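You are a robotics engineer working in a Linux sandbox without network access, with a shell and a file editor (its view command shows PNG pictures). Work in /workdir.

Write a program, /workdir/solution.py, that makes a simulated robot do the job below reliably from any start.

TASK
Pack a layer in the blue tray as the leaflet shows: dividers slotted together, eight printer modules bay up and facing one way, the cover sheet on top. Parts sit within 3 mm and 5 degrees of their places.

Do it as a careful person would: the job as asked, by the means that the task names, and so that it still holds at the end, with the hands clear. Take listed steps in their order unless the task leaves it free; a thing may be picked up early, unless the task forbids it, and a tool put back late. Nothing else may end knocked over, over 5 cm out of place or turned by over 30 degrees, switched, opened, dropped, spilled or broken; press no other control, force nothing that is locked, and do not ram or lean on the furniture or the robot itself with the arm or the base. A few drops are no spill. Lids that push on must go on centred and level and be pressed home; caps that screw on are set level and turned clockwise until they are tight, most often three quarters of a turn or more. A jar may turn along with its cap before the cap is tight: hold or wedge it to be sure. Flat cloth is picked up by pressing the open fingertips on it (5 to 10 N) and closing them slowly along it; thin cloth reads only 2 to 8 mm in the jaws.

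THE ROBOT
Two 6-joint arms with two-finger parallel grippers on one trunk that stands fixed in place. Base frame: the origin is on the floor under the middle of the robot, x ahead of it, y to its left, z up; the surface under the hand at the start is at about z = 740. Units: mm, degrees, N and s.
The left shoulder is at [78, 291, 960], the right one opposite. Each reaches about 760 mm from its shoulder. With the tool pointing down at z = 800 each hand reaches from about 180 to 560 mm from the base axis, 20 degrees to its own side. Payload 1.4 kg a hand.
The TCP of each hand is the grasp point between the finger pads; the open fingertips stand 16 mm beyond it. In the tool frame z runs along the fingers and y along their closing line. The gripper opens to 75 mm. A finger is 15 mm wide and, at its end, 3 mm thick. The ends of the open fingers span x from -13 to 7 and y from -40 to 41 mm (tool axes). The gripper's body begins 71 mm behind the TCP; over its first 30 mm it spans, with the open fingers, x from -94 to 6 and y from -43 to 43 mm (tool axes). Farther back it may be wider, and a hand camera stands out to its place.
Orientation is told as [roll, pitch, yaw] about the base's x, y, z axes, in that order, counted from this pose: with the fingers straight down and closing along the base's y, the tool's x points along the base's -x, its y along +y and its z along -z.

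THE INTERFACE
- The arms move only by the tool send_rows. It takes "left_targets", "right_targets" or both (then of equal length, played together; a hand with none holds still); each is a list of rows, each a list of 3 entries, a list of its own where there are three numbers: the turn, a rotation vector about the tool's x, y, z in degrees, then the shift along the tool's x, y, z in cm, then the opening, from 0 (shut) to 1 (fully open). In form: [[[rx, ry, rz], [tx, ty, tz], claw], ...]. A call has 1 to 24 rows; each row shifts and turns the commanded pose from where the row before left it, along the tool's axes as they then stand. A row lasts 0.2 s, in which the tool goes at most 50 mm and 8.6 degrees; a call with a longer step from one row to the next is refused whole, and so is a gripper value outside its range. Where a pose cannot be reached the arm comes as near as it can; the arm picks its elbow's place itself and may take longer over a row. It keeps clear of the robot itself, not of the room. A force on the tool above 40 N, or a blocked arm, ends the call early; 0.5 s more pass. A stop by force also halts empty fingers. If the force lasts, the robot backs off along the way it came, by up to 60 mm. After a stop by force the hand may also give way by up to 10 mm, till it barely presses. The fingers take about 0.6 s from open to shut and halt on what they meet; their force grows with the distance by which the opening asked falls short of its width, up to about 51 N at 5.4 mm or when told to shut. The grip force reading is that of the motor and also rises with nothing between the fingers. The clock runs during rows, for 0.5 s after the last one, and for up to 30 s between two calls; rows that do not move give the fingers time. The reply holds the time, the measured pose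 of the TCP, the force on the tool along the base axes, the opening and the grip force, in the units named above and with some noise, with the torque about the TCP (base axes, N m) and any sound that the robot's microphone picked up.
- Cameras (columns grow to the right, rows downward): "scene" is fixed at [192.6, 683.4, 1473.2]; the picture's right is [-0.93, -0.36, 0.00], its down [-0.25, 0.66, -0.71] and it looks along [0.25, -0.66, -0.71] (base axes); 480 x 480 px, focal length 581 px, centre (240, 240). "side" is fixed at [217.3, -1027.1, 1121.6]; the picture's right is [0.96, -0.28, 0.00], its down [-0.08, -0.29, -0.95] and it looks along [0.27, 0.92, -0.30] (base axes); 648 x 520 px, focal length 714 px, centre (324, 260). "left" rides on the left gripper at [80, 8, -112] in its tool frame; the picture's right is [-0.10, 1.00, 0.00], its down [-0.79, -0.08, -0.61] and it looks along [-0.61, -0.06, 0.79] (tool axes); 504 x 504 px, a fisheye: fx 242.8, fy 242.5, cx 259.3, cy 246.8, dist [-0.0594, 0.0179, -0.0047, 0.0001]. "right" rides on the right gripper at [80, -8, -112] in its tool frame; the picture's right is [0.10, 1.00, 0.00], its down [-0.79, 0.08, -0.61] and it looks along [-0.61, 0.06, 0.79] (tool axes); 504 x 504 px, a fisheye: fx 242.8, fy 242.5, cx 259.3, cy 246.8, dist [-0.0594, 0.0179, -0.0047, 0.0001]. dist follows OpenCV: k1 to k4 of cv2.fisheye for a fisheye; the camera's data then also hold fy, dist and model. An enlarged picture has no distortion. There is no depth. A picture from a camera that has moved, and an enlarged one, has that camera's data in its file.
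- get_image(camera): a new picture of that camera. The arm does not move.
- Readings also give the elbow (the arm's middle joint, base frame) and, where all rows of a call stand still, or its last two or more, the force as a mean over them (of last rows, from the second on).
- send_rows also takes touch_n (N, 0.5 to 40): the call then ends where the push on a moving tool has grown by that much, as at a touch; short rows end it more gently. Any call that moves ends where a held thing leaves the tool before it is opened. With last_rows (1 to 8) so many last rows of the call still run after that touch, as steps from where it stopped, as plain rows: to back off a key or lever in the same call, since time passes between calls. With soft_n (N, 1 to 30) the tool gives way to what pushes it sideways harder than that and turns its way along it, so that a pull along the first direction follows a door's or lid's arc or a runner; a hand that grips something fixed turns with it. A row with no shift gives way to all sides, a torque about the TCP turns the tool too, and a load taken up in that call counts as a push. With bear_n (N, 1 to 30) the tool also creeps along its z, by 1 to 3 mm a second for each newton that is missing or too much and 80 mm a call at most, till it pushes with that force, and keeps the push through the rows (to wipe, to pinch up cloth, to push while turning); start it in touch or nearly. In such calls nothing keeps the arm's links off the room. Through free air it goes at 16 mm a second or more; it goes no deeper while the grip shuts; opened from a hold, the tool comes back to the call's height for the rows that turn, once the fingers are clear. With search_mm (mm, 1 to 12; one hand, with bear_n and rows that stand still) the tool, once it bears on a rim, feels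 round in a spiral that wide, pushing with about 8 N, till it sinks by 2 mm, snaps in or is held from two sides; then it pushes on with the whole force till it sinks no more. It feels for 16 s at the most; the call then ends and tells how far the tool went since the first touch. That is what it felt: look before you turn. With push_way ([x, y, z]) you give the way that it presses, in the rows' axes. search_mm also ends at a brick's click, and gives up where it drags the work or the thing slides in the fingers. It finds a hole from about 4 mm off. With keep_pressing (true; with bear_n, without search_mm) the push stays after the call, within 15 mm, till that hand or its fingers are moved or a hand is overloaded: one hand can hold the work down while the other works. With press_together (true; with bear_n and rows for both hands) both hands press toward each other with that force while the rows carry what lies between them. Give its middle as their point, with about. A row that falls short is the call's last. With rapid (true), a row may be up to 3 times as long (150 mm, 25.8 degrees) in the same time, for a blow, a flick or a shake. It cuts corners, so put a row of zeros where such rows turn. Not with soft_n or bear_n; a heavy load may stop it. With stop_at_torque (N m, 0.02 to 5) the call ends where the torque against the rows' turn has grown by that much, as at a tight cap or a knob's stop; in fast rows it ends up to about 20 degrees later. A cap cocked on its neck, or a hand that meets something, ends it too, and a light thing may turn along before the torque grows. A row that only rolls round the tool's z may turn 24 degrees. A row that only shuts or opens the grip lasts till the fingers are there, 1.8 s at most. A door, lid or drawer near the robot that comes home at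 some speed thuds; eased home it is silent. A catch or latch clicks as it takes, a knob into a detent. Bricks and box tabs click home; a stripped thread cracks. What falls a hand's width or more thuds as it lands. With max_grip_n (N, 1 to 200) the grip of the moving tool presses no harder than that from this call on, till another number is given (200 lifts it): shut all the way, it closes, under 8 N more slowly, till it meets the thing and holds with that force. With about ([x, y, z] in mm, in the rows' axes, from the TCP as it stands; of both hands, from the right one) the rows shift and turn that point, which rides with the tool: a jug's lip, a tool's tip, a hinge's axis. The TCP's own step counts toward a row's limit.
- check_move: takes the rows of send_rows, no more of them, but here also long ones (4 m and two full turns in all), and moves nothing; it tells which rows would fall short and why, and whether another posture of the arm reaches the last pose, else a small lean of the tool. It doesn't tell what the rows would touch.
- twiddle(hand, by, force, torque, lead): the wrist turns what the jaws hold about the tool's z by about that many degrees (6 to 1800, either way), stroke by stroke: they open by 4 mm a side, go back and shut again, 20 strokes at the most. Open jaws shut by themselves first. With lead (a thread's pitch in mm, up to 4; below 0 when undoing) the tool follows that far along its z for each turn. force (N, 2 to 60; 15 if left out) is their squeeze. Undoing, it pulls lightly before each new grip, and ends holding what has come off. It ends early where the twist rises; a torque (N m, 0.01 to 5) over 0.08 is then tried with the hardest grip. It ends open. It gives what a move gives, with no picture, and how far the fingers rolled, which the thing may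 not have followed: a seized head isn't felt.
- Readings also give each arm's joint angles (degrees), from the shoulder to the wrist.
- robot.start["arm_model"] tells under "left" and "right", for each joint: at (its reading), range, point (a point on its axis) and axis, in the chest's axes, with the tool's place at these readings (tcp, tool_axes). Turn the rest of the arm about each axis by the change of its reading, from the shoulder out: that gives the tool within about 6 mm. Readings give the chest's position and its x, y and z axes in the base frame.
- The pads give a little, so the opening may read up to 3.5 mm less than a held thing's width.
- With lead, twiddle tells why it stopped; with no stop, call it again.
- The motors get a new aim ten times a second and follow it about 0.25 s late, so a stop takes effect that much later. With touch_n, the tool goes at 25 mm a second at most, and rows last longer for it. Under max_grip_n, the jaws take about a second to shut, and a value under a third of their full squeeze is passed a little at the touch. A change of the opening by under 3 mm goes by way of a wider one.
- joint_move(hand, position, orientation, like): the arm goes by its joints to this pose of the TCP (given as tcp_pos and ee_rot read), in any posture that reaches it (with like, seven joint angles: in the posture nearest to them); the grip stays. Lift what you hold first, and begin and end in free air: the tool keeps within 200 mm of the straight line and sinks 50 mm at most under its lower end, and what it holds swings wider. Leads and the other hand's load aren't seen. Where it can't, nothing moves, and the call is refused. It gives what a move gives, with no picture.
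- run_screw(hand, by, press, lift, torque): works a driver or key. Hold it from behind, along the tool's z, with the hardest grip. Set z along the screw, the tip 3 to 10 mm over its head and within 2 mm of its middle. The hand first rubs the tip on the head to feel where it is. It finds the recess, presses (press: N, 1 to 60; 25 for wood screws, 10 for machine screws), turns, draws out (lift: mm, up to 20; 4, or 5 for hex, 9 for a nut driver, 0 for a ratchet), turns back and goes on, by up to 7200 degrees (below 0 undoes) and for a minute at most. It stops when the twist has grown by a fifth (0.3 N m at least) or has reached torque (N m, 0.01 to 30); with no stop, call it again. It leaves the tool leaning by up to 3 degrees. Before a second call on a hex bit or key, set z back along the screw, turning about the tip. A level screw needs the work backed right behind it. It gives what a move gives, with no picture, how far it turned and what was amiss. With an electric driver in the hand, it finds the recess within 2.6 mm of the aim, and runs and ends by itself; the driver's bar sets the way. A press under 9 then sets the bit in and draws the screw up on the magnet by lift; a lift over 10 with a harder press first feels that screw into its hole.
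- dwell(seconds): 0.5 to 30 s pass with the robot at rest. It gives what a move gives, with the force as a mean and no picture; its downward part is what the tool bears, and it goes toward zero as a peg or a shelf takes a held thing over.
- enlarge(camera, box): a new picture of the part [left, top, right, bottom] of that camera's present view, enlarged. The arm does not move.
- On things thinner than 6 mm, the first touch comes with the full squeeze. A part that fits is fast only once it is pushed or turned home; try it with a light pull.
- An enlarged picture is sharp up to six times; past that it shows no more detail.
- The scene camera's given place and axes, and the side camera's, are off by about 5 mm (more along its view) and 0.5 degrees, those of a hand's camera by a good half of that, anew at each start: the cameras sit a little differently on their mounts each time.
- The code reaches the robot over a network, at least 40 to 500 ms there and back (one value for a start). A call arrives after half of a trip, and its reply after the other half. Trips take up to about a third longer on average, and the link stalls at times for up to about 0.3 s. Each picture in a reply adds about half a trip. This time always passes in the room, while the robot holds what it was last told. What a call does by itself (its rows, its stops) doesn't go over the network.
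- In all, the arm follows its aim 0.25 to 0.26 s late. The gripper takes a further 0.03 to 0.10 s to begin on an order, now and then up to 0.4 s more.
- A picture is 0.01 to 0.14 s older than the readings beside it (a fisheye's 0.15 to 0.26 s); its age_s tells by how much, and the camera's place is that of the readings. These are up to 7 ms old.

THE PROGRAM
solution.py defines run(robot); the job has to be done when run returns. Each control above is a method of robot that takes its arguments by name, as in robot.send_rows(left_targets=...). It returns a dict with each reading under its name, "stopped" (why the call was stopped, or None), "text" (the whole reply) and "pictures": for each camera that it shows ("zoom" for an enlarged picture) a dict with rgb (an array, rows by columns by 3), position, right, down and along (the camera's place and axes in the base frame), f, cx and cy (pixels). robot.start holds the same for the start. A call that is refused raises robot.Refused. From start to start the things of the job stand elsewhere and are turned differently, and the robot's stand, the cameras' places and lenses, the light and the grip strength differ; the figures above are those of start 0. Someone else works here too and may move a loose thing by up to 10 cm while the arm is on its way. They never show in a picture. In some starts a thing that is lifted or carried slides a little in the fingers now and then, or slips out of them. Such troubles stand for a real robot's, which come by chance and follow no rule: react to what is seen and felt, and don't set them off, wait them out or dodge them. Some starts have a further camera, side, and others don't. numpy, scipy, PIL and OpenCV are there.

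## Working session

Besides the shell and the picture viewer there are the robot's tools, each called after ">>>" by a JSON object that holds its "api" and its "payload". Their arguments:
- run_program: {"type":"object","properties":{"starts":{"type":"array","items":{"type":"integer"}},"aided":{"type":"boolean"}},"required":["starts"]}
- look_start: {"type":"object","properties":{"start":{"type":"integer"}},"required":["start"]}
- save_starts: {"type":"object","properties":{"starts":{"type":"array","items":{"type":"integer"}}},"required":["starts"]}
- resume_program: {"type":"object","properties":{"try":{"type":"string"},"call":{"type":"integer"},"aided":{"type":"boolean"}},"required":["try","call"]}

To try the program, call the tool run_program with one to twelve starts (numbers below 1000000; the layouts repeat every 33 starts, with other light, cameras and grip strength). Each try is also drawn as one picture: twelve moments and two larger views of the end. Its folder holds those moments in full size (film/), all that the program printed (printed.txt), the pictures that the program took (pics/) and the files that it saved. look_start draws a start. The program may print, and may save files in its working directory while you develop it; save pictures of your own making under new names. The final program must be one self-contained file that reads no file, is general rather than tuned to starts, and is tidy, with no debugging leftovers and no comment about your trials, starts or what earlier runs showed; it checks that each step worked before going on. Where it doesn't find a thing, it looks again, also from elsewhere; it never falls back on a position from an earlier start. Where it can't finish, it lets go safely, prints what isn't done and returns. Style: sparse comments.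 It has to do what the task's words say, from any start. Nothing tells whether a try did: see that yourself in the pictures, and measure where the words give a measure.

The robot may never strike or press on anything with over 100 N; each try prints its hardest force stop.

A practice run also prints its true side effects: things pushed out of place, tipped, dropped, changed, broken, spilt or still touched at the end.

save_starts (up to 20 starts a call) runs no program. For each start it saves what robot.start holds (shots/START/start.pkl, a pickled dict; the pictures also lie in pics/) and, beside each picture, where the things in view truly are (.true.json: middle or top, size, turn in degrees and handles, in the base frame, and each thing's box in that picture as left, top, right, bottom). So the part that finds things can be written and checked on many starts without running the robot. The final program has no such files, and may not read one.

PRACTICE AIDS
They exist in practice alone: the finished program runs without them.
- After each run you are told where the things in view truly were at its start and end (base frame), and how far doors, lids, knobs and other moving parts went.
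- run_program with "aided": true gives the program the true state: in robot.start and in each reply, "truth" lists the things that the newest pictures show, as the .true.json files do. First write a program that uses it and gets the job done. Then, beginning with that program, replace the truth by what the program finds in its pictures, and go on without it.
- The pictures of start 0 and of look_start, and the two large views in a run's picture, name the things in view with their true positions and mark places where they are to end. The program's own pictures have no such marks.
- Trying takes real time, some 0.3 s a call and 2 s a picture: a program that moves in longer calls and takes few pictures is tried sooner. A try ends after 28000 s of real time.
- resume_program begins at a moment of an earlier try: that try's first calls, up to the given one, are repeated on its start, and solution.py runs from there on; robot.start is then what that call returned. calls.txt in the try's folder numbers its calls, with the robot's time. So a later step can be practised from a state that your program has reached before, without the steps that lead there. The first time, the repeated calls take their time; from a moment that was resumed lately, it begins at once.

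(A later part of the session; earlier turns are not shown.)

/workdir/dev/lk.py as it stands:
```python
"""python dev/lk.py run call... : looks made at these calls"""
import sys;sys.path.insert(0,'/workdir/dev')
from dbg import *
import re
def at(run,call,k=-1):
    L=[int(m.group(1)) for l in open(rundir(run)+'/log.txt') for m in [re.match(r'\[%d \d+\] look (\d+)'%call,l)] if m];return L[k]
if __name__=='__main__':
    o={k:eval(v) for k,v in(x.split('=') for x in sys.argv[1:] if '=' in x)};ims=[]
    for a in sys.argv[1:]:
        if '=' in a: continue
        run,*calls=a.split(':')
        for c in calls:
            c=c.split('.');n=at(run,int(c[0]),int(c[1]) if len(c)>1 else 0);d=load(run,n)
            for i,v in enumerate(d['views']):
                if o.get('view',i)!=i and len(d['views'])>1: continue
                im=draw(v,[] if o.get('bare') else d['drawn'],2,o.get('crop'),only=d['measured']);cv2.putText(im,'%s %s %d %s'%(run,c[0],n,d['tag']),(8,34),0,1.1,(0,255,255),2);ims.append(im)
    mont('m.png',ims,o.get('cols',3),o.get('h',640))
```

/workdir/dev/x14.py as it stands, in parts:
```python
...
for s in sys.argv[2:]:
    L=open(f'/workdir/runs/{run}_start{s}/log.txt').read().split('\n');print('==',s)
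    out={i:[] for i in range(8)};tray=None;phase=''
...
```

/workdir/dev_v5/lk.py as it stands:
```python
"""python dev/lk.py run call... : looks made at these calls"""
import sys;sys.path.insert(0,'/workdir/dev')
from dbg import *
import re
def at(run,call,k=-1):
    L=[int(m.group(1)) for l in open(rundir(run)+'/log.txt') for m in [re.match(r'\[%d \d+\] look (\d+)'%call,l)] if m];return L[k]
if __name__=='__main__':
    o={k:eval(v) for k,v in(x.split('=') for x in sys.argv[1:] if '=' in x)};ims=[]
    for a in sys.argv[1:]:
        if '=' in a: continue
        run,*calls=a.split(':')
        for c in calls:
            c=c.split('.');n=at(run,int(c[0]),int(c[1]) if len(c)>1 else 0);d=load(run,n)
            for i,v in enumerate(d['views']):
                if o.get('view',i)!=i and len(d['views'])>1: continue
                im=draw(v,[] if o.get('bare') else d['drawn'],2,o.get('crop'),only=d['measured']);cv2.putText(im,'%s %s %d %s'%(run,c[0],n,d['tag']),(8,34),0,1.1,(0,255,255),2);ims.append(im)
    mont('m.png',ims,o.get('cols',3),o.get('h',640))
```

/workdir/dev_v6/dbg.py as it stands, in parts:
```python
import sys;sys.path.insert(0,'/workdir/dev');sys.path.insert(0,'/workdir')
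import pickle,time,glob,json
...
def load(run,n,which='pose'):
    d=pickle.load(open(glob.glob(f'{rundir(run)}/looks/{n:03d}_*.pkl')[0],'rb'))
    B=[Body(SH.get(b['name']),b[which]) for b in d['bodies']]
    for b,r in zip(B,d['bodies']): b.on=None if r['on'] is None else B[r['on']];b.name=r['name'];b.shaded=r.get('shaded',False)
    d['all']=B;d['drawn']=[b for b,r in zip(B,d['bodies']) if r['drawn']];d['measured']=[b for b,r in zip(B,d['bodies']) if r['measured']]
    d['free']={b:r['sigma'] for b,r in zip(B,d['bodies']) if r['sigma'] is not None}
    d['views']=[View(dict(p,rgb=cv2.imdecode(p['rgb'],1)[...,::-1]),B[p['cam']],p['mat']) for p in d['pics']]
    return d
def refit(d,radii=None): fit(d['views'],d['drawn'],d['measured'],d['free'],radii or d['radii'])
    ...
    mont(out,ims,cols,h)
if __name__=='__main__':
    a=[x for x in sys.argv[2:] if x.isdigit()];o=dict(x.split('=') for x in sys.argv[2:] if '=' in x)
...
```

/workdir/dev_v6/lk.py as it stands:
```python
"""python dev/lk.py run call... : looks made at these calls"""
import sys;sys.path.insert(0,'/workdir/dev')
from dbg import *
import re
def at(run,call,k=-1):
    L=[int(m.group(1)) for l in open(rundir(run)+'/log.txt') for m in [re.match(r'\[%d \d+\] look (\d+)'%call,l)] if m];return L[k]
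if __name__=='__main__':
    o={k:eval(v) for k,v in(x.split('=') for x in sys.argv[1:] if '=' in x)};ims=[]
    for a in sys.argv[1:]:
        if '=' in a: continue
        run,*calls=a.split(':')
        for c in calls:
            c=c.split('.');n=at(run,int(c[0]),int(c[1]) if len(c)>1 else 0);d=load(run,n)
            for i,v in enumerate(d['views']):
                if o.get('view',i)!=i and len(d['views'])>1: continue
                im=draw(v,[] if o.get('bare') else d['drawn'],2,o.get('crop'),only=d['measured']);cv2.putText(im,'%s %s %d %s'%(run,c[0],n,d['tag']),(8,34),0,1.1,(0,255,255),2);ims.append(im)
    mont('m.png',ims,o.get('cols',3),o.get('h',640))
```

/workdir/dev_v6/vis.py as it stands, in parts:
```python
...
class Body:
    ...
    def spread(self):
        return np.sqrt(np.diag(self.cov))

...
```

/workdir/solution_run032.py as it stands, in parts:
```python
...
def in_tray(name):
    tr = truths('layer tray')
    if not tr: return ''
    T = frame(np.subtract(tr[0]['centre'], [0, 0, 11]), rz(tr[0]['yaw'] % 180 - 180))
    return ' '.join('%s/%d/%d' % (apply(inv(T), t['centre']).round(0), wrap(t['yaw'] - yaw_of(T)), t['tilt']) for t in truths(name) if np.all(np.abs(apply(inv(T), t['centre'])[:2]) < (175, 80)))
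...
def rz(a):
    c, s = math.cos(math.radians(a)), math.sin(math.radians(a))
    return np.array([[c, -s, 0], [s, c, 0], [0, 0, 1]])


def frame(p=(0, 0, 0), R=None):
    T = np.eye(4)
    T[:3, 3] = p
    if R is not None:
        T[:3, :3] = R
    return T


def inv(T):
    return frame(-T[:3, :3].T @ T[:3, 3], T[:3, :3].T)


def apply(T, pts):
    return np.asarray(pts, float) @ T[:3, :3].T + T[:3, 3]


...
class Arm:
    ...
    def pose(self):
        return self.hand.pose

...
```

View /workdir/m.png

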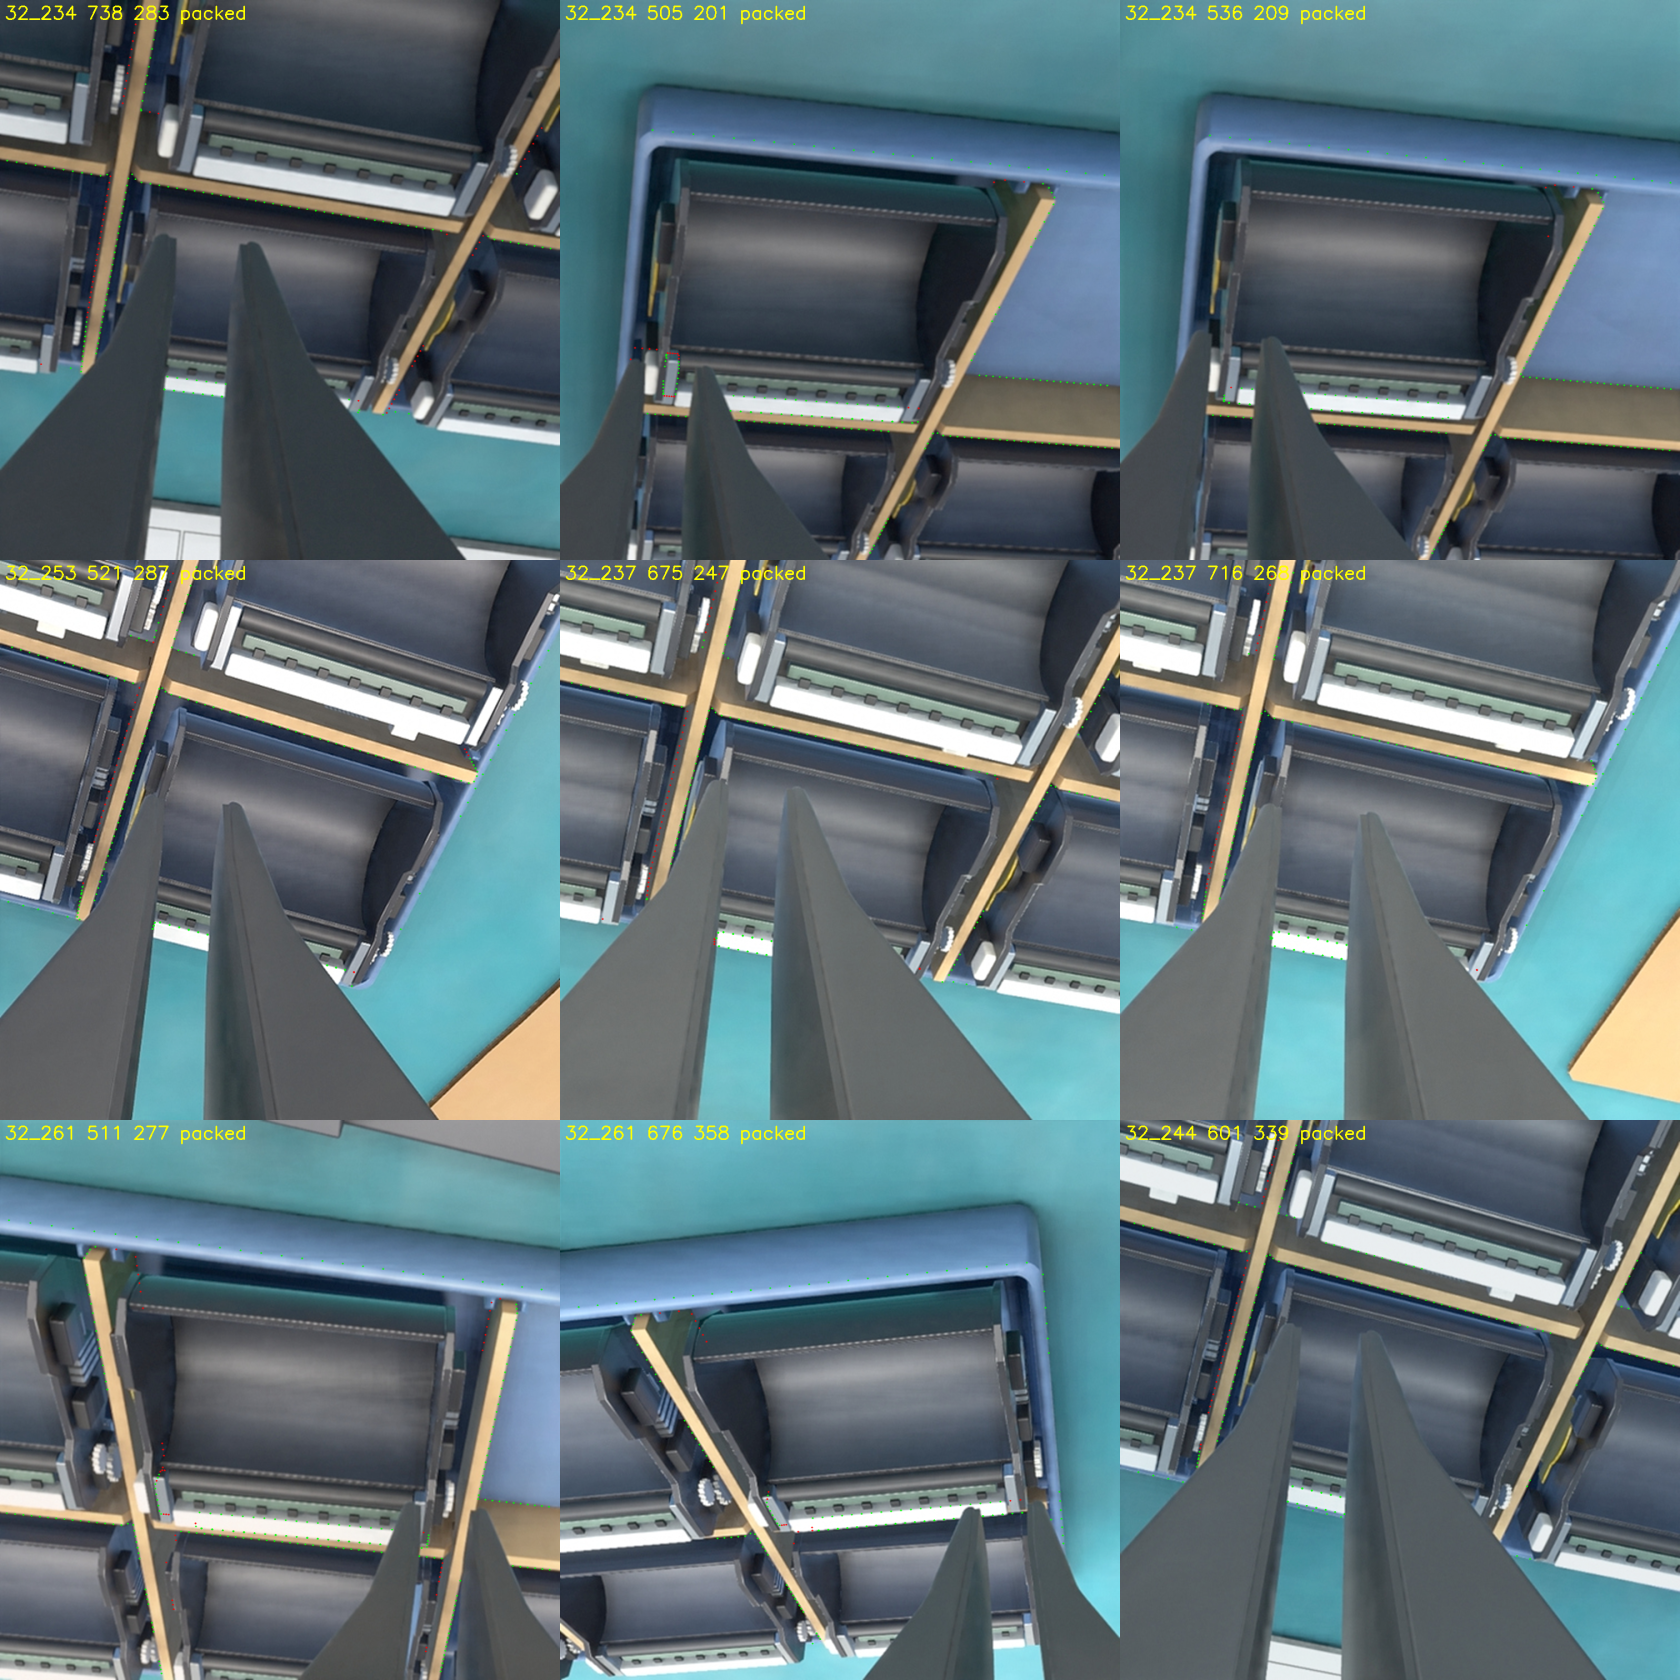

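```bash
cd /workdir; ls runs | tail -50 | tr '\n' ' '; cat > dev/x16.py <<'EOF'
"""packed looks: hypotheses vs truth"""
import sys;sys.path.insert(0,'/workdir/dev')
from dbg import *
import vis,shapes,re,os
from multiprocessing import Pool
def cases(runs):
    out=[]
    for r in sorted(glob.glob('/workdir/runs/*')):
        if os.path.basename(r)[:3] not in runs: continue
        seen=set()
        for l in open(r+'/log.txt'):
            m=re.match(r'\[(\d+) \d+\] look (\d+) packed',l)
            if m and m.group(1) not in seen: seen.add(m.group(1));out.append((os.path.basename(r),int(m.group(2)),int(m.group(1))))
    return out
def truth(d,mod):
    tr=[t for t in d['truth'] or [] if 'layer tray' in t['name']]
    if not tr: return None
    T=frame(np.subtract(tr[0]['centre'],[0,0,11]),rz(tr[0]['yaw']%180-180))
    P=[apply(inv(T),t['centre']) for t in d['truth'] if 'printer' in t['name']]
    p=min(P,key=lambda p:np.linalg.norm(p-mod.pose[:3,3]))
    return p if np.linalg.norm(p-mod.pose[:3,3])<15 and abs(p[2]-20)<1.5 else None
def one(c):
    d=load(c[0],c[1],'before');mod=[b for b in d['measured'] if b.name=='MODULE'][0];tray=[b for b in d['measured'] if b.name=='TRAY'][0]
    t=truth(d,mod)
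    if t is None: return None
    P={b:b.pose for b in d['free']};res=[]
    for dx in (0,4,-4):
        for b in P: b.pose=P[b]
        if dx: mod.pose=first@frame([dx,0,0])
        refit(d)
        if not dx: first=mod.pose
        res.append((*(mod.pose[:2,3]-t[:2]),mod.shares[0],mod.shares[1],mod.spread[0],tray.score,mod.seen))
    return c,np.array(res)
if __name__=='__main__':
    C=cases(sys.argv[1].split(','));print(len(C))
    with Pool(2) as p: R=[r for r in p.map(one,C) if r]
    pickle.dump(R,open('/tmp/x16_%s.pkl'%sys.argv[2],'wb'))
EOF
time OMP_NUM_THREADS=1 OPENBLAS_NUM_THREADS=1 python dev/x16.py 032 base
```

```text
020_start149 020_start151 020_start154 020_start156 020_start159 020_start161 020_start163 021_start149 022_start149 023_start149 024_start149 025_start149 026_start149 027_start149 028_start149 029_start149 029_start151 030_start132 030_start149 030_start151 030_start154 031_start165 031_start168 031_start171 031_start175 031_start177 031_start178 031_start180 031_start182 031_start184 031_start192 031_start195 031_start213 032_start231 032_start234 032_start237 032_start239 032_start241 032_start244 032_start246 032_start248 032_start250 032_start253 032_start258 032_start261 mock_start0 mock_start13 mock_start15 mock_start2 mock_start5 280
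real	2m47.426s
user	5m21.294s
sys	0m1.440s
```

```bash
cd /workdir; cat > dev/x17.py <<'EOF'
import pickle,sys,numpy as np
np.set_printoptions(precision=2,suppress=True,linewidth=200)
R=pickle.load(open('/tmp/x16_%s.pkl'%sys.argv[1],'rb'));print(len(R))
A=np.array([r for c,r in R]);sc=A[:,:,2:4].min(2)
ok=np.abs(A[:,:,0])<2.2
print('first ok',ok[:,0].sum(),'best ok',ok[np.arange(len(A)),sc.argmax(1)].sum())
g=ok[:,0]&(np.abs(A[:,0,1])<2.5);print('err mean',A[g,0,:2].mean(0),'sd',A[g,0,:2].std(0))
print('score of right first',np.percentile(sc[g,0],[1,5,10,25,50]),'sdx',np.percentile(A[g,0,4],[50,75,90,95,99]))
print('score of wrong',np.percentile(sc[~ok],[50,75,90,95,99]))
for (c,r),o,s in zip(R,ok,sc):
    if not o[0] or not o[s.argmax()] or abs(r[0,1])>2.5: print(c,*['(%.1f %.1f|%.2f sd%.2f t%.2f n%d)'%(x[0],x[1],min(x[2:4]),x[4],x[5],x[6]) for x in r])
EOF
python dev/x17.py base
```

```text
279
first ok 270 best ok 264
err mean [ 0.15 -0.35] sd [0.48 0.75]
score of right first [0.5  0.77 0.83 0.9  0.95] sdx [0.19 0.26 0.31 0.38 3.  ]
score of wrong [0.58 0.73 0.82 0.86 0.93]
('032_start234', 170, 419) (0.1 -0.3|0.81 sd0.13 t0.96 n196) (0.1 -0.4|0.81 sd0.13 t0.95 n196) (-4.8 -0.2|0.82 sd0.19 t0.95 n184)
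('032_start234', 208, 536) (-0.2 -1.5|0.73 sd0.21 t0.96 n156) (3.0 -1.4|0.90 sd0.29 t0.95 n126) (-4.6 -1.4|0.86 sd0.23 t0.96 n179)
('032_start234', 211, 547) (-0.1 -1.2|0.81 sd0.19 t0.82 n175) (-0.1 -1.2|0.81 sd0.19 t0.81 n175) (-5.3 -1.2|0.85 sd0.27 t0.76 n166)
('032_start234', 253, 688) (0.5 -1.8|0.50 sd3.00 t0.89 n46) (7.1 -1.6|0.81 sd0.43 t0.80 n90) (-1.6 -2.3|0.59 sd0.52 t0.90 n53)
('032_start234', 281, 738) (0.5 -1.5|0.50 sd3.00 t0.78 n50) (7.1 -1.3|0.69 sd0.39 t0.77 n67) (-2.2 -1.6|0.59 sd0.54 t0.78 n57)
('032_start234', 296, 777) (8.5 -1.1|0.50 sd3.00 t0.79 n63) (12.5 -1.0|0.50 sd3.00 t0.70 n63) (3.6 -0.8|0.83 sd0.59 t0.80 n62)
('032_start237', 245, 675) (-0.7 0.4|0.50 sd3.00 t0.76 n50) (3.3 0.4|0.50 sd3.00 t0.73 n52) (-5.2 0.4|0.88 sd0.63 t0.76 n66)
('032_start237', 260, 706) (-4.3 0.4|0.71 sd0.27 t0.68 n134) (-0.2 -0.2|0.96 sd0.18 t0.77 n138) (-4.3 0.4|0.78 sd0.28 t0.68 n132)
('032_start237', 266, 716) (0.2 -0.6|0.50 sd3.00 t0.81 n64) (4.2 -0.7|0.50 sd3.00 t0.79 n67) (-3.7 -0.7|0.95 sd0.47 t0.82 n86)
('032_start241', 140, 348) (-3.6 -0.6|0.48 sd0.33 t0.87 n170) (-0.6 -0.7|0.80 sd0.27 t0.87 n170) (-5.7 -0.8|0.47 sd0.55 t0.87 n170)
('032_start241', 249, 615) (0.6 -4.8|0.95 sd0.33 t0.30 n188) (0.7 -5.4|0.95 sd0.33 t0.22 n191) (0.6 -5.2|0.95 sd0.33 t0.23 n191)
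('032_start241', 250, 617) (0.8 -6.7|0.81 sd0.09 t0.23 n242) (0.8 -6.7|0.82 sd0.09 t0.20 n243) (-3.7 -6.7|0.65 sd0.12 t0.19 n243)
('032_start241', 278, 661) (0.9 -6.1|0.37 sd0.22 t0.70 n240) (3.8 -6.1|0.31 sd0.23 t0.72 n235) (-3.4 -6.0|0.37 sd0.23 t0.74 n242)
('032_start241', 280, 665) (0.6 -6.0|0.44 sd0.27 t0.78 n205) (1.0 0.0|0.96 sd0.20 t0.78 n174) (-3.8 0.0|0.43 sd0.29 t0.81 n185)
('032_start244', 161, 321) (-0.7 0.5|0.50 sd0.67 t0.80 n165) (-0.4 0.6|0.52 sd0.57 t0.79 n167) (-2.4 0.4|0.61 sd0.55 t0.79 n166)
('032_start244', 337, 601) (-2.3 0.3|0.50 sd3.00 t0.80 n36) (1.3 0.4|0.80 sd0.43 t0.73 n43) (-6.3 0.3|0.50 sd3.00 t0.78 n38)
('032_start253', 285, 521) (0.1 0.3|0.65 sd0.51 t0.81 n45) (2.7 0.3|0.86 sd0.31 t0.81 n45) (-3.7 0.4|0.93 sd0.25 t0.81 n66)
('032_start253', 300, 550) (-4.7 0.3|0.93 sd0.54 t0.77 n64) (-0.7 0.2|0.50 sd3.00 t0.78 n48) (-5.0 0.4|0.94 sd0.52 t0.77 n71)
('032_start253', 311, 581) (-6.6 -0.5|0.94 sd0.46 t0.76 n78) (-2.6 -0.6|0.50 sd3.00 t0.78 n68) (-6.7 -0.5|0.91 sd0.55 t0.76 n73)
('032_start261', 275, 511) (-0.5 -0.4|0.72 sd0.25 t0.68 n139) (1.1 -0.4|0.60 sd0.27 t0.68 n141) (-5.4 -0.6|0.80 sd0.25 t0.77 n144)
('032_start261', 279, 522) (-5.4 -0.4|0.81 sd0.30 t0.80 n124) (-0.5 -0.4|0.94 sd0.30 t0.71 n130) (-8.2 -0.6|0.28 sd0.41 t0.76 n128)
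('032_start261', 282, 535) (-5.3 -0.9|0.46 sd0.18 t0.66 n182) (-0.5 -0.8|0.97 sd0.13 t0.78 n166) (-8.7 -0.8|0.23 sd0.20 t0.65 n187)
('032_start261', 384, 719) (4.0 -1.6|0.12 sd0.28 t0.02 n217) (8.3 -1.3|0.20 sd0.54 t0.02 n204) (4.1 -1.9|0.19 sd0.28 t0.01 n209)
('032_start261', 386, 723) (-0.5 -1.4|0.02 sd0.71 t0.07 n190) (-0.1 -2.8|0.02 sd0.71 t0.07 n190) (-7.9 1.2|0.10 sd0.77 t0.07 n163)
```

```bash
cd /workdir; awk '/^\[[0-9]+ /{n=substr($1,2)+0} n>=607 && n<=617' runs/032_start241/log.txt | cut -c1-170 | head -70; python dev/lk.py 32_241:609.0:609.1:613.0:613.-1:615.0:617.0 view=0 cols=3 h=640
```

```text
[609 1156] look 242 find 
      TRAY [0.69 0.94 0.91]/280 moved [-1.52 -1.76  0.    0.    0.   -0.28] sd [1.55 1.57 0.   0.   0.   0.33] 
      PALM [0. 0. 0.]/0 moved [ 0.17 -0.05  0.68  0.16  0.6  -0.05] sd [1.4  1.48 0.74 0.22 0.2  0.28]
[609 1156] look 243 find 
      TRAY [0.69 0.94 0.91]/280 moved [ 4.83  6.68  0.    0.    0.   -1.81] sd [1.55 1.57 0.   0.   0.   0.33] 
      PALM [0. 0. 0.]/0 moved [ 0.23  0.18  0.66  0.15  0.6  -0.06] sd [1.4  1.48 0.74 0.22 0.2  0.29]
[609 1156] look 244 find 
      TRAY [0.01 0.88 0.69]/291 moved [ 1.43  5.19  0.    0.    0.   -1.83] sd [2.84 1.63 0.   0.   0.   0.38] 
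      PALM [0. 0. 0.]/0 moved [ 0.46  0.1   1.41  0.18  0.34 -0.06] sd [1.41 1.48 1.   0.33 0.36 0.29]
[611 1156] look 245 packed 
      MODULE [0.97 0.98 0.99]/211 moved [ 0.05 -0.29  0.03  0.07  0.15 -0.07] sd [0.16 0.46 0.29 0.44 0.39 0.59] 
      TRAY [0.65 0.94 0.93]/422 moved [ 0.39  0.04  0.   -0.    0.    0.13] sd [1.38 1.4  0.   0.   0.   0.3 ] 
      PALM [0. 0. 0.]/0 moved [-0.03  0.08  0.11  0.34 -0.14 -0.08] sd [1.26 1.34 0.66 0.19 0.13 0.27]
[611 1156]    packed 2 [ 1.6  -0.7   0.03  0.07  0.15  0.25] moved [ 0.05 -0.29] [0.97 0.98 0.99] [42. 36. 20.]/0/0 [124. -36.  20.]/0/0 [ 40. -35.  20.]/1/0 [122.  34.  
[611 1156] vantage right 230 35 -152.32
[613 1162] look 246 find 
      TRAY [0.84 0.64 0.66]/364 moved [-6.96 16.18 -0.   -0.    0.   -0.27] sd [1.54 1.68 0.   0.   0.   0.33] 
      PALM [0. 0. 0.]/0 moved [ 0.2   0.1  -0.71  0.23  0.12 -0.05] sd [1.36 1.48 1.07 0.3  0.31 0.28]
[613 1162] look 247 find 
      TRAY [0.84 0.64 0.66]/364 moved [12.91 11.47 -0.   -0.    0.   -1.94] sd [1.54 1.68 0.   0.   0.   0.33] 
      PALM [0. 0. 0.]/0 moved [-0.16  0.39 -0.52  0.2   0.12 -0.08] sd [1.36 1.48 1.07 0.3  0.3  0.28]
[613 1162] look 248 find 
      TRAY [0.22 0.02 0.13]/177 moved [-5.51 -0.14 -0.   -0.    0.   -1.24] sd [1.78 3.34 0.   0.   0.   0.88] 
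      PALM [0. 0. 0.]/0 moved [-0.27  0.07 -1.12  0.02 -0.04 -0.02] sd [1.42 1.48 1.61 0.38 0.34 0.3 ]
[615 1162] look 249 packed 
      MODULE [0.95 0.98 0.99]/188 moved [-0.26 -5.01 -0.06  0.07  0.25  0.17] sd [0.33 0.72 0.29 0.45 0.41 0.61] 
      TRAY [0.86 0.29 0.22]/337 moved [ 0.93 -3.17  0.    0.    0.    0.38] sd [1.41 1.46 0.   0.   0.   0.32] 
      PALM [0. 0. 0.]/0 moved [ 0.43 -0.31  3.81 -0.27 -0.01  0.07] sd [1.21 1.34 0.79 0.33 0.24 0.28]
[615 1162]    packed 3 [ 0.83 -5.54 -0.06  0.07  0.25 -0.52] moved [-0.26 -5.01] [0.95 0.98 0.99] [42. 36. 20.]/0/0 [124. -36.  20.]/0/0 [ 40. -35.  20.]/1/0 [122.  34.  
[617 1162] look 250 packed 
      MODULE [0.81 0.99 0.99]/242 moved [ 0.34 -6.5  -0.05 -0.1   0.04 -0.11] sd [0.09 0.27 0.28 0.44 0.42 0.41] 
      TRAY [0.9  0.22 0.18]/479 moved [-0.07 -0.2   0.    0.   -0.   -0.04] sd [1.4  1.44 0.   0.   0.   0.31] 
      PALM [0. 0. 0.]/0 moved [ 0.05 -0.04  0.25 -0.28  0.02  0.09] sd [1.2  1.34 0.77 0.3  0.25 0.27]
[617 1162]    packed 6 [ 0.85 -7.14 -0.05 -0.1   0.04 -0.27] moved [ 0.34 -6.5 ] [0.81 0.99 0.99] [42. 36. 20.]/0/0 [124. -36.  20.]/0/0 [ 40. -35.  20.]/1/0 [122.  34.  
```

View /workdir/m.png

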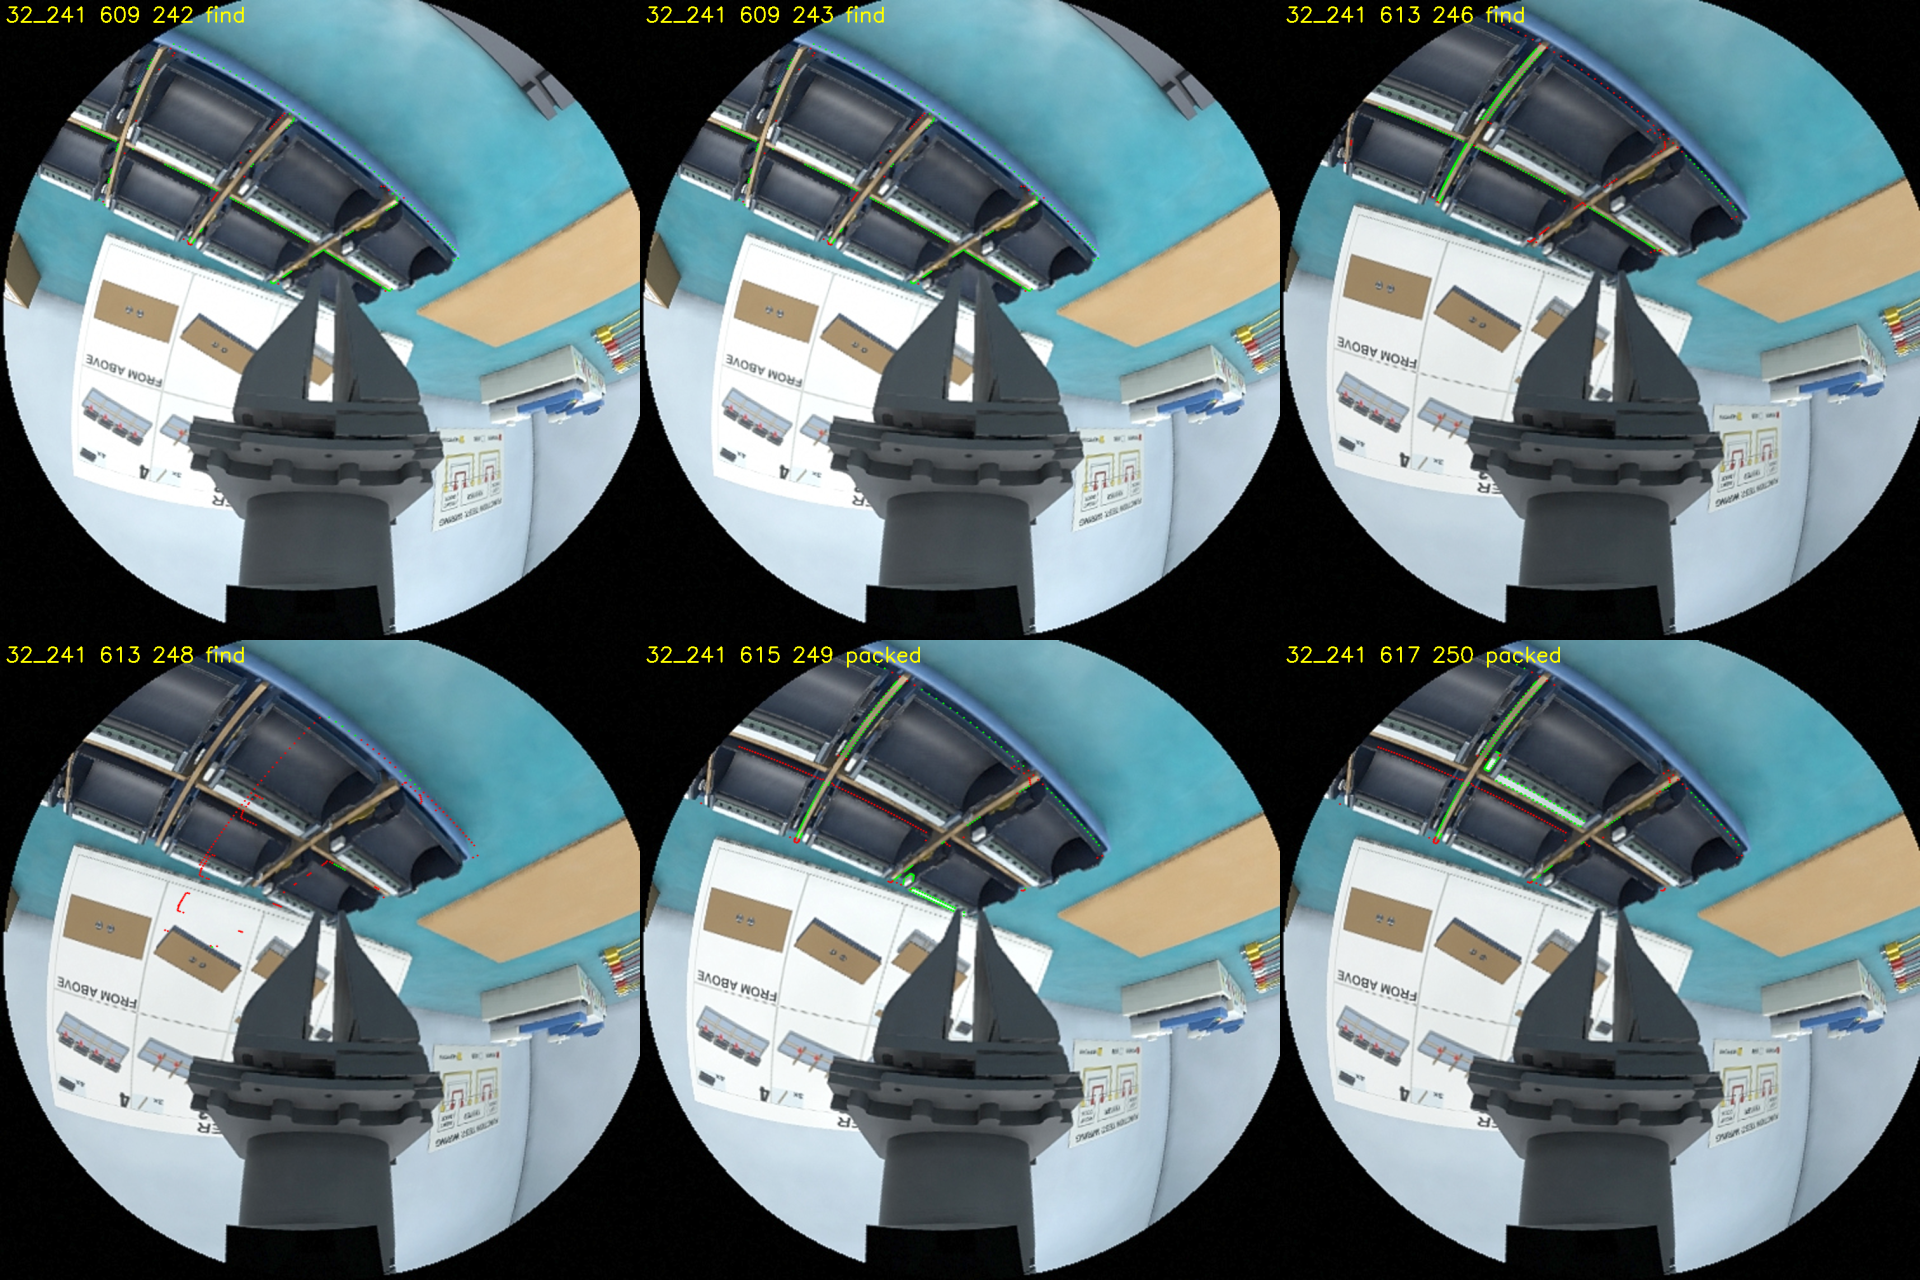

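```bash
cd /workdir; W=200 ./tr 32 241 328 348 | grep -v packed; echo; W=200 ./tr 32 234 372 390 | grep -v packed; echo; W=200 ./tr 32 261 523 535 | grep -v packed
```

```text
[331 626] watch [-2.74 -2.56 0.23 -0.4 0.23 -0.05] in hand [-0. -0.03 -0.2 -0.07 0.13 -0.01] [0.45 0.43 0.28] [0.9 0.93 0.99]
[331 626] tips 1.32 1.6
[332 630] nudge [0. 0. 0. -0.75 -0.39 0.26] did [0.01 0.17 0.02 -0.57 -0.54 0.23] miss [3.9 3.65 1.4 0.31 -0.18 0.04] -> [0.48 2.55 1.91 0.16 0.3 0.23]
[333 632] nudge [0. 0. 0. -0.58 0. -0.39] did [-0.04 0.01 0.45 -1.15 0.04 -0.54] miss [0.5 2.56 1.9 0.16 0.3 0.23] -> [-0.22 0.01 2.09 -0.33 0.25 0.47]
[334 633] nudge [0. 0. 0. 0. 0.18 0.64] did [-0.02 0.08 0.04 -0.36 0.2 0.51] miss [-0.23 0.04 2.09 -0.33 0.26 0.47] -> [-0.94 -1.48 2.01 -0.52 0.53 0.22]
[336 633] watch [-0.08 1.67 0.29 0.83 -0.6 -0.07] in hand [0. -0.03 -0.21 -0.09 0.19 -0.02] [0.45 0.44 0.3] [0.88 0.91 0.98]
[336 633] tips 0.7 1.6
[337 637] nudge [0. 0. -0.77 1.41 -0.19 0.] did [0.04 -0.07 -0.01 0.26 -0.33 -0.03] miss [0.14 -2.35 1.34 -0.64 0.46 0.05] -> [-0.1 -1.24 1.24 -0.48 0.48 0.14]
[338 639] nudge [0. 0. 0. 0. -0.13 -0.34] did [0.05 -0.12 0. 0.12 -0.07 -0.37] miss [-0.1 -1.25 1.24 -0.48 0.48 0.15] -> [0.06 -0.96 0.34 -0.46 0.35 0.32]
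[340 639] watch [0.63 0.52 1.07 0.73 -0.47 -0.63] in hand [-0. -0.04 -0.27 0.11 0.2 -0.02] [0.45 0.43 0.28] [0.93 0.92 0.99]
[340 639] tips 1.64 1.6
[344 648] vantage left 270 35 147.3
[348 651] MOVE 2 right cell 11.98 [637.88 -72.63 759.99] -100.25 grip 3.5 9.4 [639.51 -68.76 760.]

[373 679] watch [-2.77 0.13 3.77 -0.13 -0.19 0.22] in hand [-0.07 0.1 0.25 -0.79 0.13 0.13] [0.53 0.69 0.87] [0.94 0.94 0.99]
[373 679] tips 5.27 1.5
[374 683] nudge [0. 0. 0.63 -1.11 -0.63 -0.33] did [-0.1 -0.93 2.27 -1.53 -0.59 -0.31] miss [3.95 -0.19 -2.28 0.1 0.15 -0.17] -> [1.85 2.92 -0.58 0.25 0.4 0.25]
[375 685] nudge [0. 0.21 0. -0.77 0.13 -0.15] did [-0.06 -0.45 1.13 -1. 0.11 -0.01] miss [1.82 2.94 -0.58 0.25 0.4 0.25] -> [0.96 2.74 -0.46 0.02 0.52 0.27]
[376 686] nudge [0. 0. 0. -0.36 0.2 0.] did [-0.12 -0.22 0.41 -0.28 0.53 0.2] miss [0.96 2.74 -0.47 0.02 0.52 0.26] -> [1.35 2.4 -1.16 -0.25 0.39 0.05]
[378 686] watch [-1.5 0.09 1.19 0.17 -0.32 0.02] in hand [-0.09 0.13 0.28 -0.85 0.16 0.16] [0.58 0.69 0.88] [0.93 0.92 0.98]
[378 686] tips 2.51 1.5
[379 690] nudge [0. 0. 0. 0. -0.28 0.67] did [-0.01 -0.15 0.37 -0.11 -0.04 0.8] miss [2.15 -0.13 0.3 -0.13 0.24 -0.02] -> [1.7 0.34 0.57 -0.05 0.62 -0.43]
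[380 692] nudge [0. 0. 0. -0.41 -0.26 -0.92] did [0.08 -0.1 0.3 -0.49 -0.3 -1.01] miss [1.72 0.32 0.56 -0.05 0.62 -0.43] -> [1.01 0.47 0.86 -0.08 0.42 0.19]
[382 692] watch [-0.44 -0.6 0.68 0.24 -0.51 -0.29] in hand [-0.08 0.1 0.24 -0.75 0.18 0.16] [0.58 0.69 0.88] [0.94 0.93 0.98]
[382 692] tips 1.91 1.5
[386 700] vantage left 230 35 144.67
[390 703] MOVE 2 right cell 2.8 [602.87 -81.4 759.96] -86.04 grip 3.5 2.8 [604.93 -84.09 760.]

[525 807] at module [0.84 0.05 -0. -0. -0. -0.27] [0.81 0.89 0.9] vs truth [8.61 17.73 0.02] yaw 1.4 tilt 0
[530 816] TROUBLE fill_cell (5,) the fingers do not get down to a module
[531 818] vantage right 230 57 -163.01
[535 820] MOVE 5 right cell 8.0 [523.41 -163.88 760.06] -86.05 grip 1.6 8.0 [520.4 -163.04 760.]
```

```bash
cd /workdir; W=200 ./tr 32 241 313 331 | grep -v 'packed\|nudge'; echo; W=200 ./tr 32 234 354 373 | grep -v 'packed\|nudge'; echo; W=200 ./tr 32 261 495 530 | grep -v 'packed\|nudge'; python dev/lk.py 32_241:322.-1 32_241:340.0 32_234:382.0 view=1 cols=3 h=640
```

```text
[313 588] STEP module 3
[313 588] MOVE 2 left cell 13.51 [544.96 226.88 757.28] -78.62 grip 3.5 9.4 [639. -69.25 760.]
[316 596] lift -2.31
[316 596] at module [-5.58 -0.06 -0.07 1.45 0.36 0.91] [0.74 0.86 0.93] vs truth [-11.2 7.34 -1.81] yaw 1.3 tilt 0
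[320 606] gripped 3.4 [0.97 -0.27 -0.02 0.02 0.06 0.13]
[322 608] held [-33.34 -2.73 10.43] [0.01 -0.55 0.05 0.13 -0.05 0.72] [0.8 0.84 0.93]
[327 619] held [-33.16 -2.64 10.76] [-0.17 -0.15 -0.31 0.53 -0. -0.27] [0.86 0.73 0.87]
[331 626] watch [-2.74 -2.56 0.23 -0.4 0.23 -0.05] in hand [-0. -0.03 -0.2 -0.07 0.13 -0.01] [0.45 0.43 0.28] [0.9 0.93 0.99]
[331 626] tips 1.32 1.6

[354 639] STEP module 3
[354 639] MOVE 2 left cell 20.44 [367.68 175.82 760.8] 144.78 grip 3.5 6.4 [604.77 -85.57 760.]
[357 648] lift 0.16
[357 648] at module [-1.44 -1.61 -1.12 0. -0.74 -0.08] [0.84 0.93 0.91] vs truth [16.97 -3.47 0.4] yaw -2.0 tilt 21
[360 654] gripped 3.2 [0.74 -0.72 -0.64 0.05 0.1 -0.09]
[362 656] held [-33.09 -6.7 11.93] [-0.27 2.25 -1.23 1.65 0.22 0.03] [0.7 0.8 0.92]
[363 660] route arch (np.float64(2.0), 4, np.float64(0.0))
[367 669] held [-32.83 -5.32 11.65] [-0.27 -1.21 0.3 -0.24 -0.08 0.38] [0.86 0.89 0.96]
[373 679] watch [-2.77 0.13 3.77 -0.13 -0.19 0.22] in hand [-0.07 0.1 0.25 -0.79 0.13 0.13] [0.53 0.69 0.87] [0.94 0.94 0.99]
[373 679] tips 5.27 1.5

[496 770] watch [1.82 -1.09 3.24 1.37 -0.49 -0.17] in hand [-0.1 -0.18 -0.19 1.29 -0.13 0.08] [0.93 0.98 0.99] [0.74 0.96 0.96]
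[496 770] tips 2.59 3.0
[500 774] watch [-1.73 -0.89 2.51 1.37 0.56 0.78] in hand [-0.17 -0.19 -0.23 1.5 -0.13 0.03] [0.88 0.98 0.98] [0.85 0.97 0.98]
[500 774] tips 2.55 3.0
[505 779] watch [1.39 -0.23 2.64 1.45 -0.23 1.43] in hand [-0.11 -0.2 -0.18 1.37 -0.08 0.06] [0.89 0.98 0.99] [0.75 0.97 0.96]
[505 779] tips 2.1 3.0
[511 787] MOVE 5 right cell 0.0 [520.48 -158.32 760.07] -84.23 grip 3.5 0.0 [520.63 -161.47 760.]
[514 792] at module [0.32 -0.46 0. -0. -0. -0.] [0.79 0.79 0.81] vs truth [8.06 18.31 0.07] yaw 1.8 tilt 0
[519 801] TROUBLE fill_cell (5,) the fingers do not get down to a module
[522 802] MOVE 5 right cell 2.8 [520.48 -158.44 760.02] -84.31 grip 3.5 2.8 [520.49 -161.54 760.]
[525 807] at module [0.84 0.05 -0. -0. -0. -0.27] [0.81 0.89 0.9] vs truth [8.61 17.73 0.02] yaw 1.4 tilt 0
[530 816] TROUBLE fill_cell (5,) the fingers do not get down to a module
```

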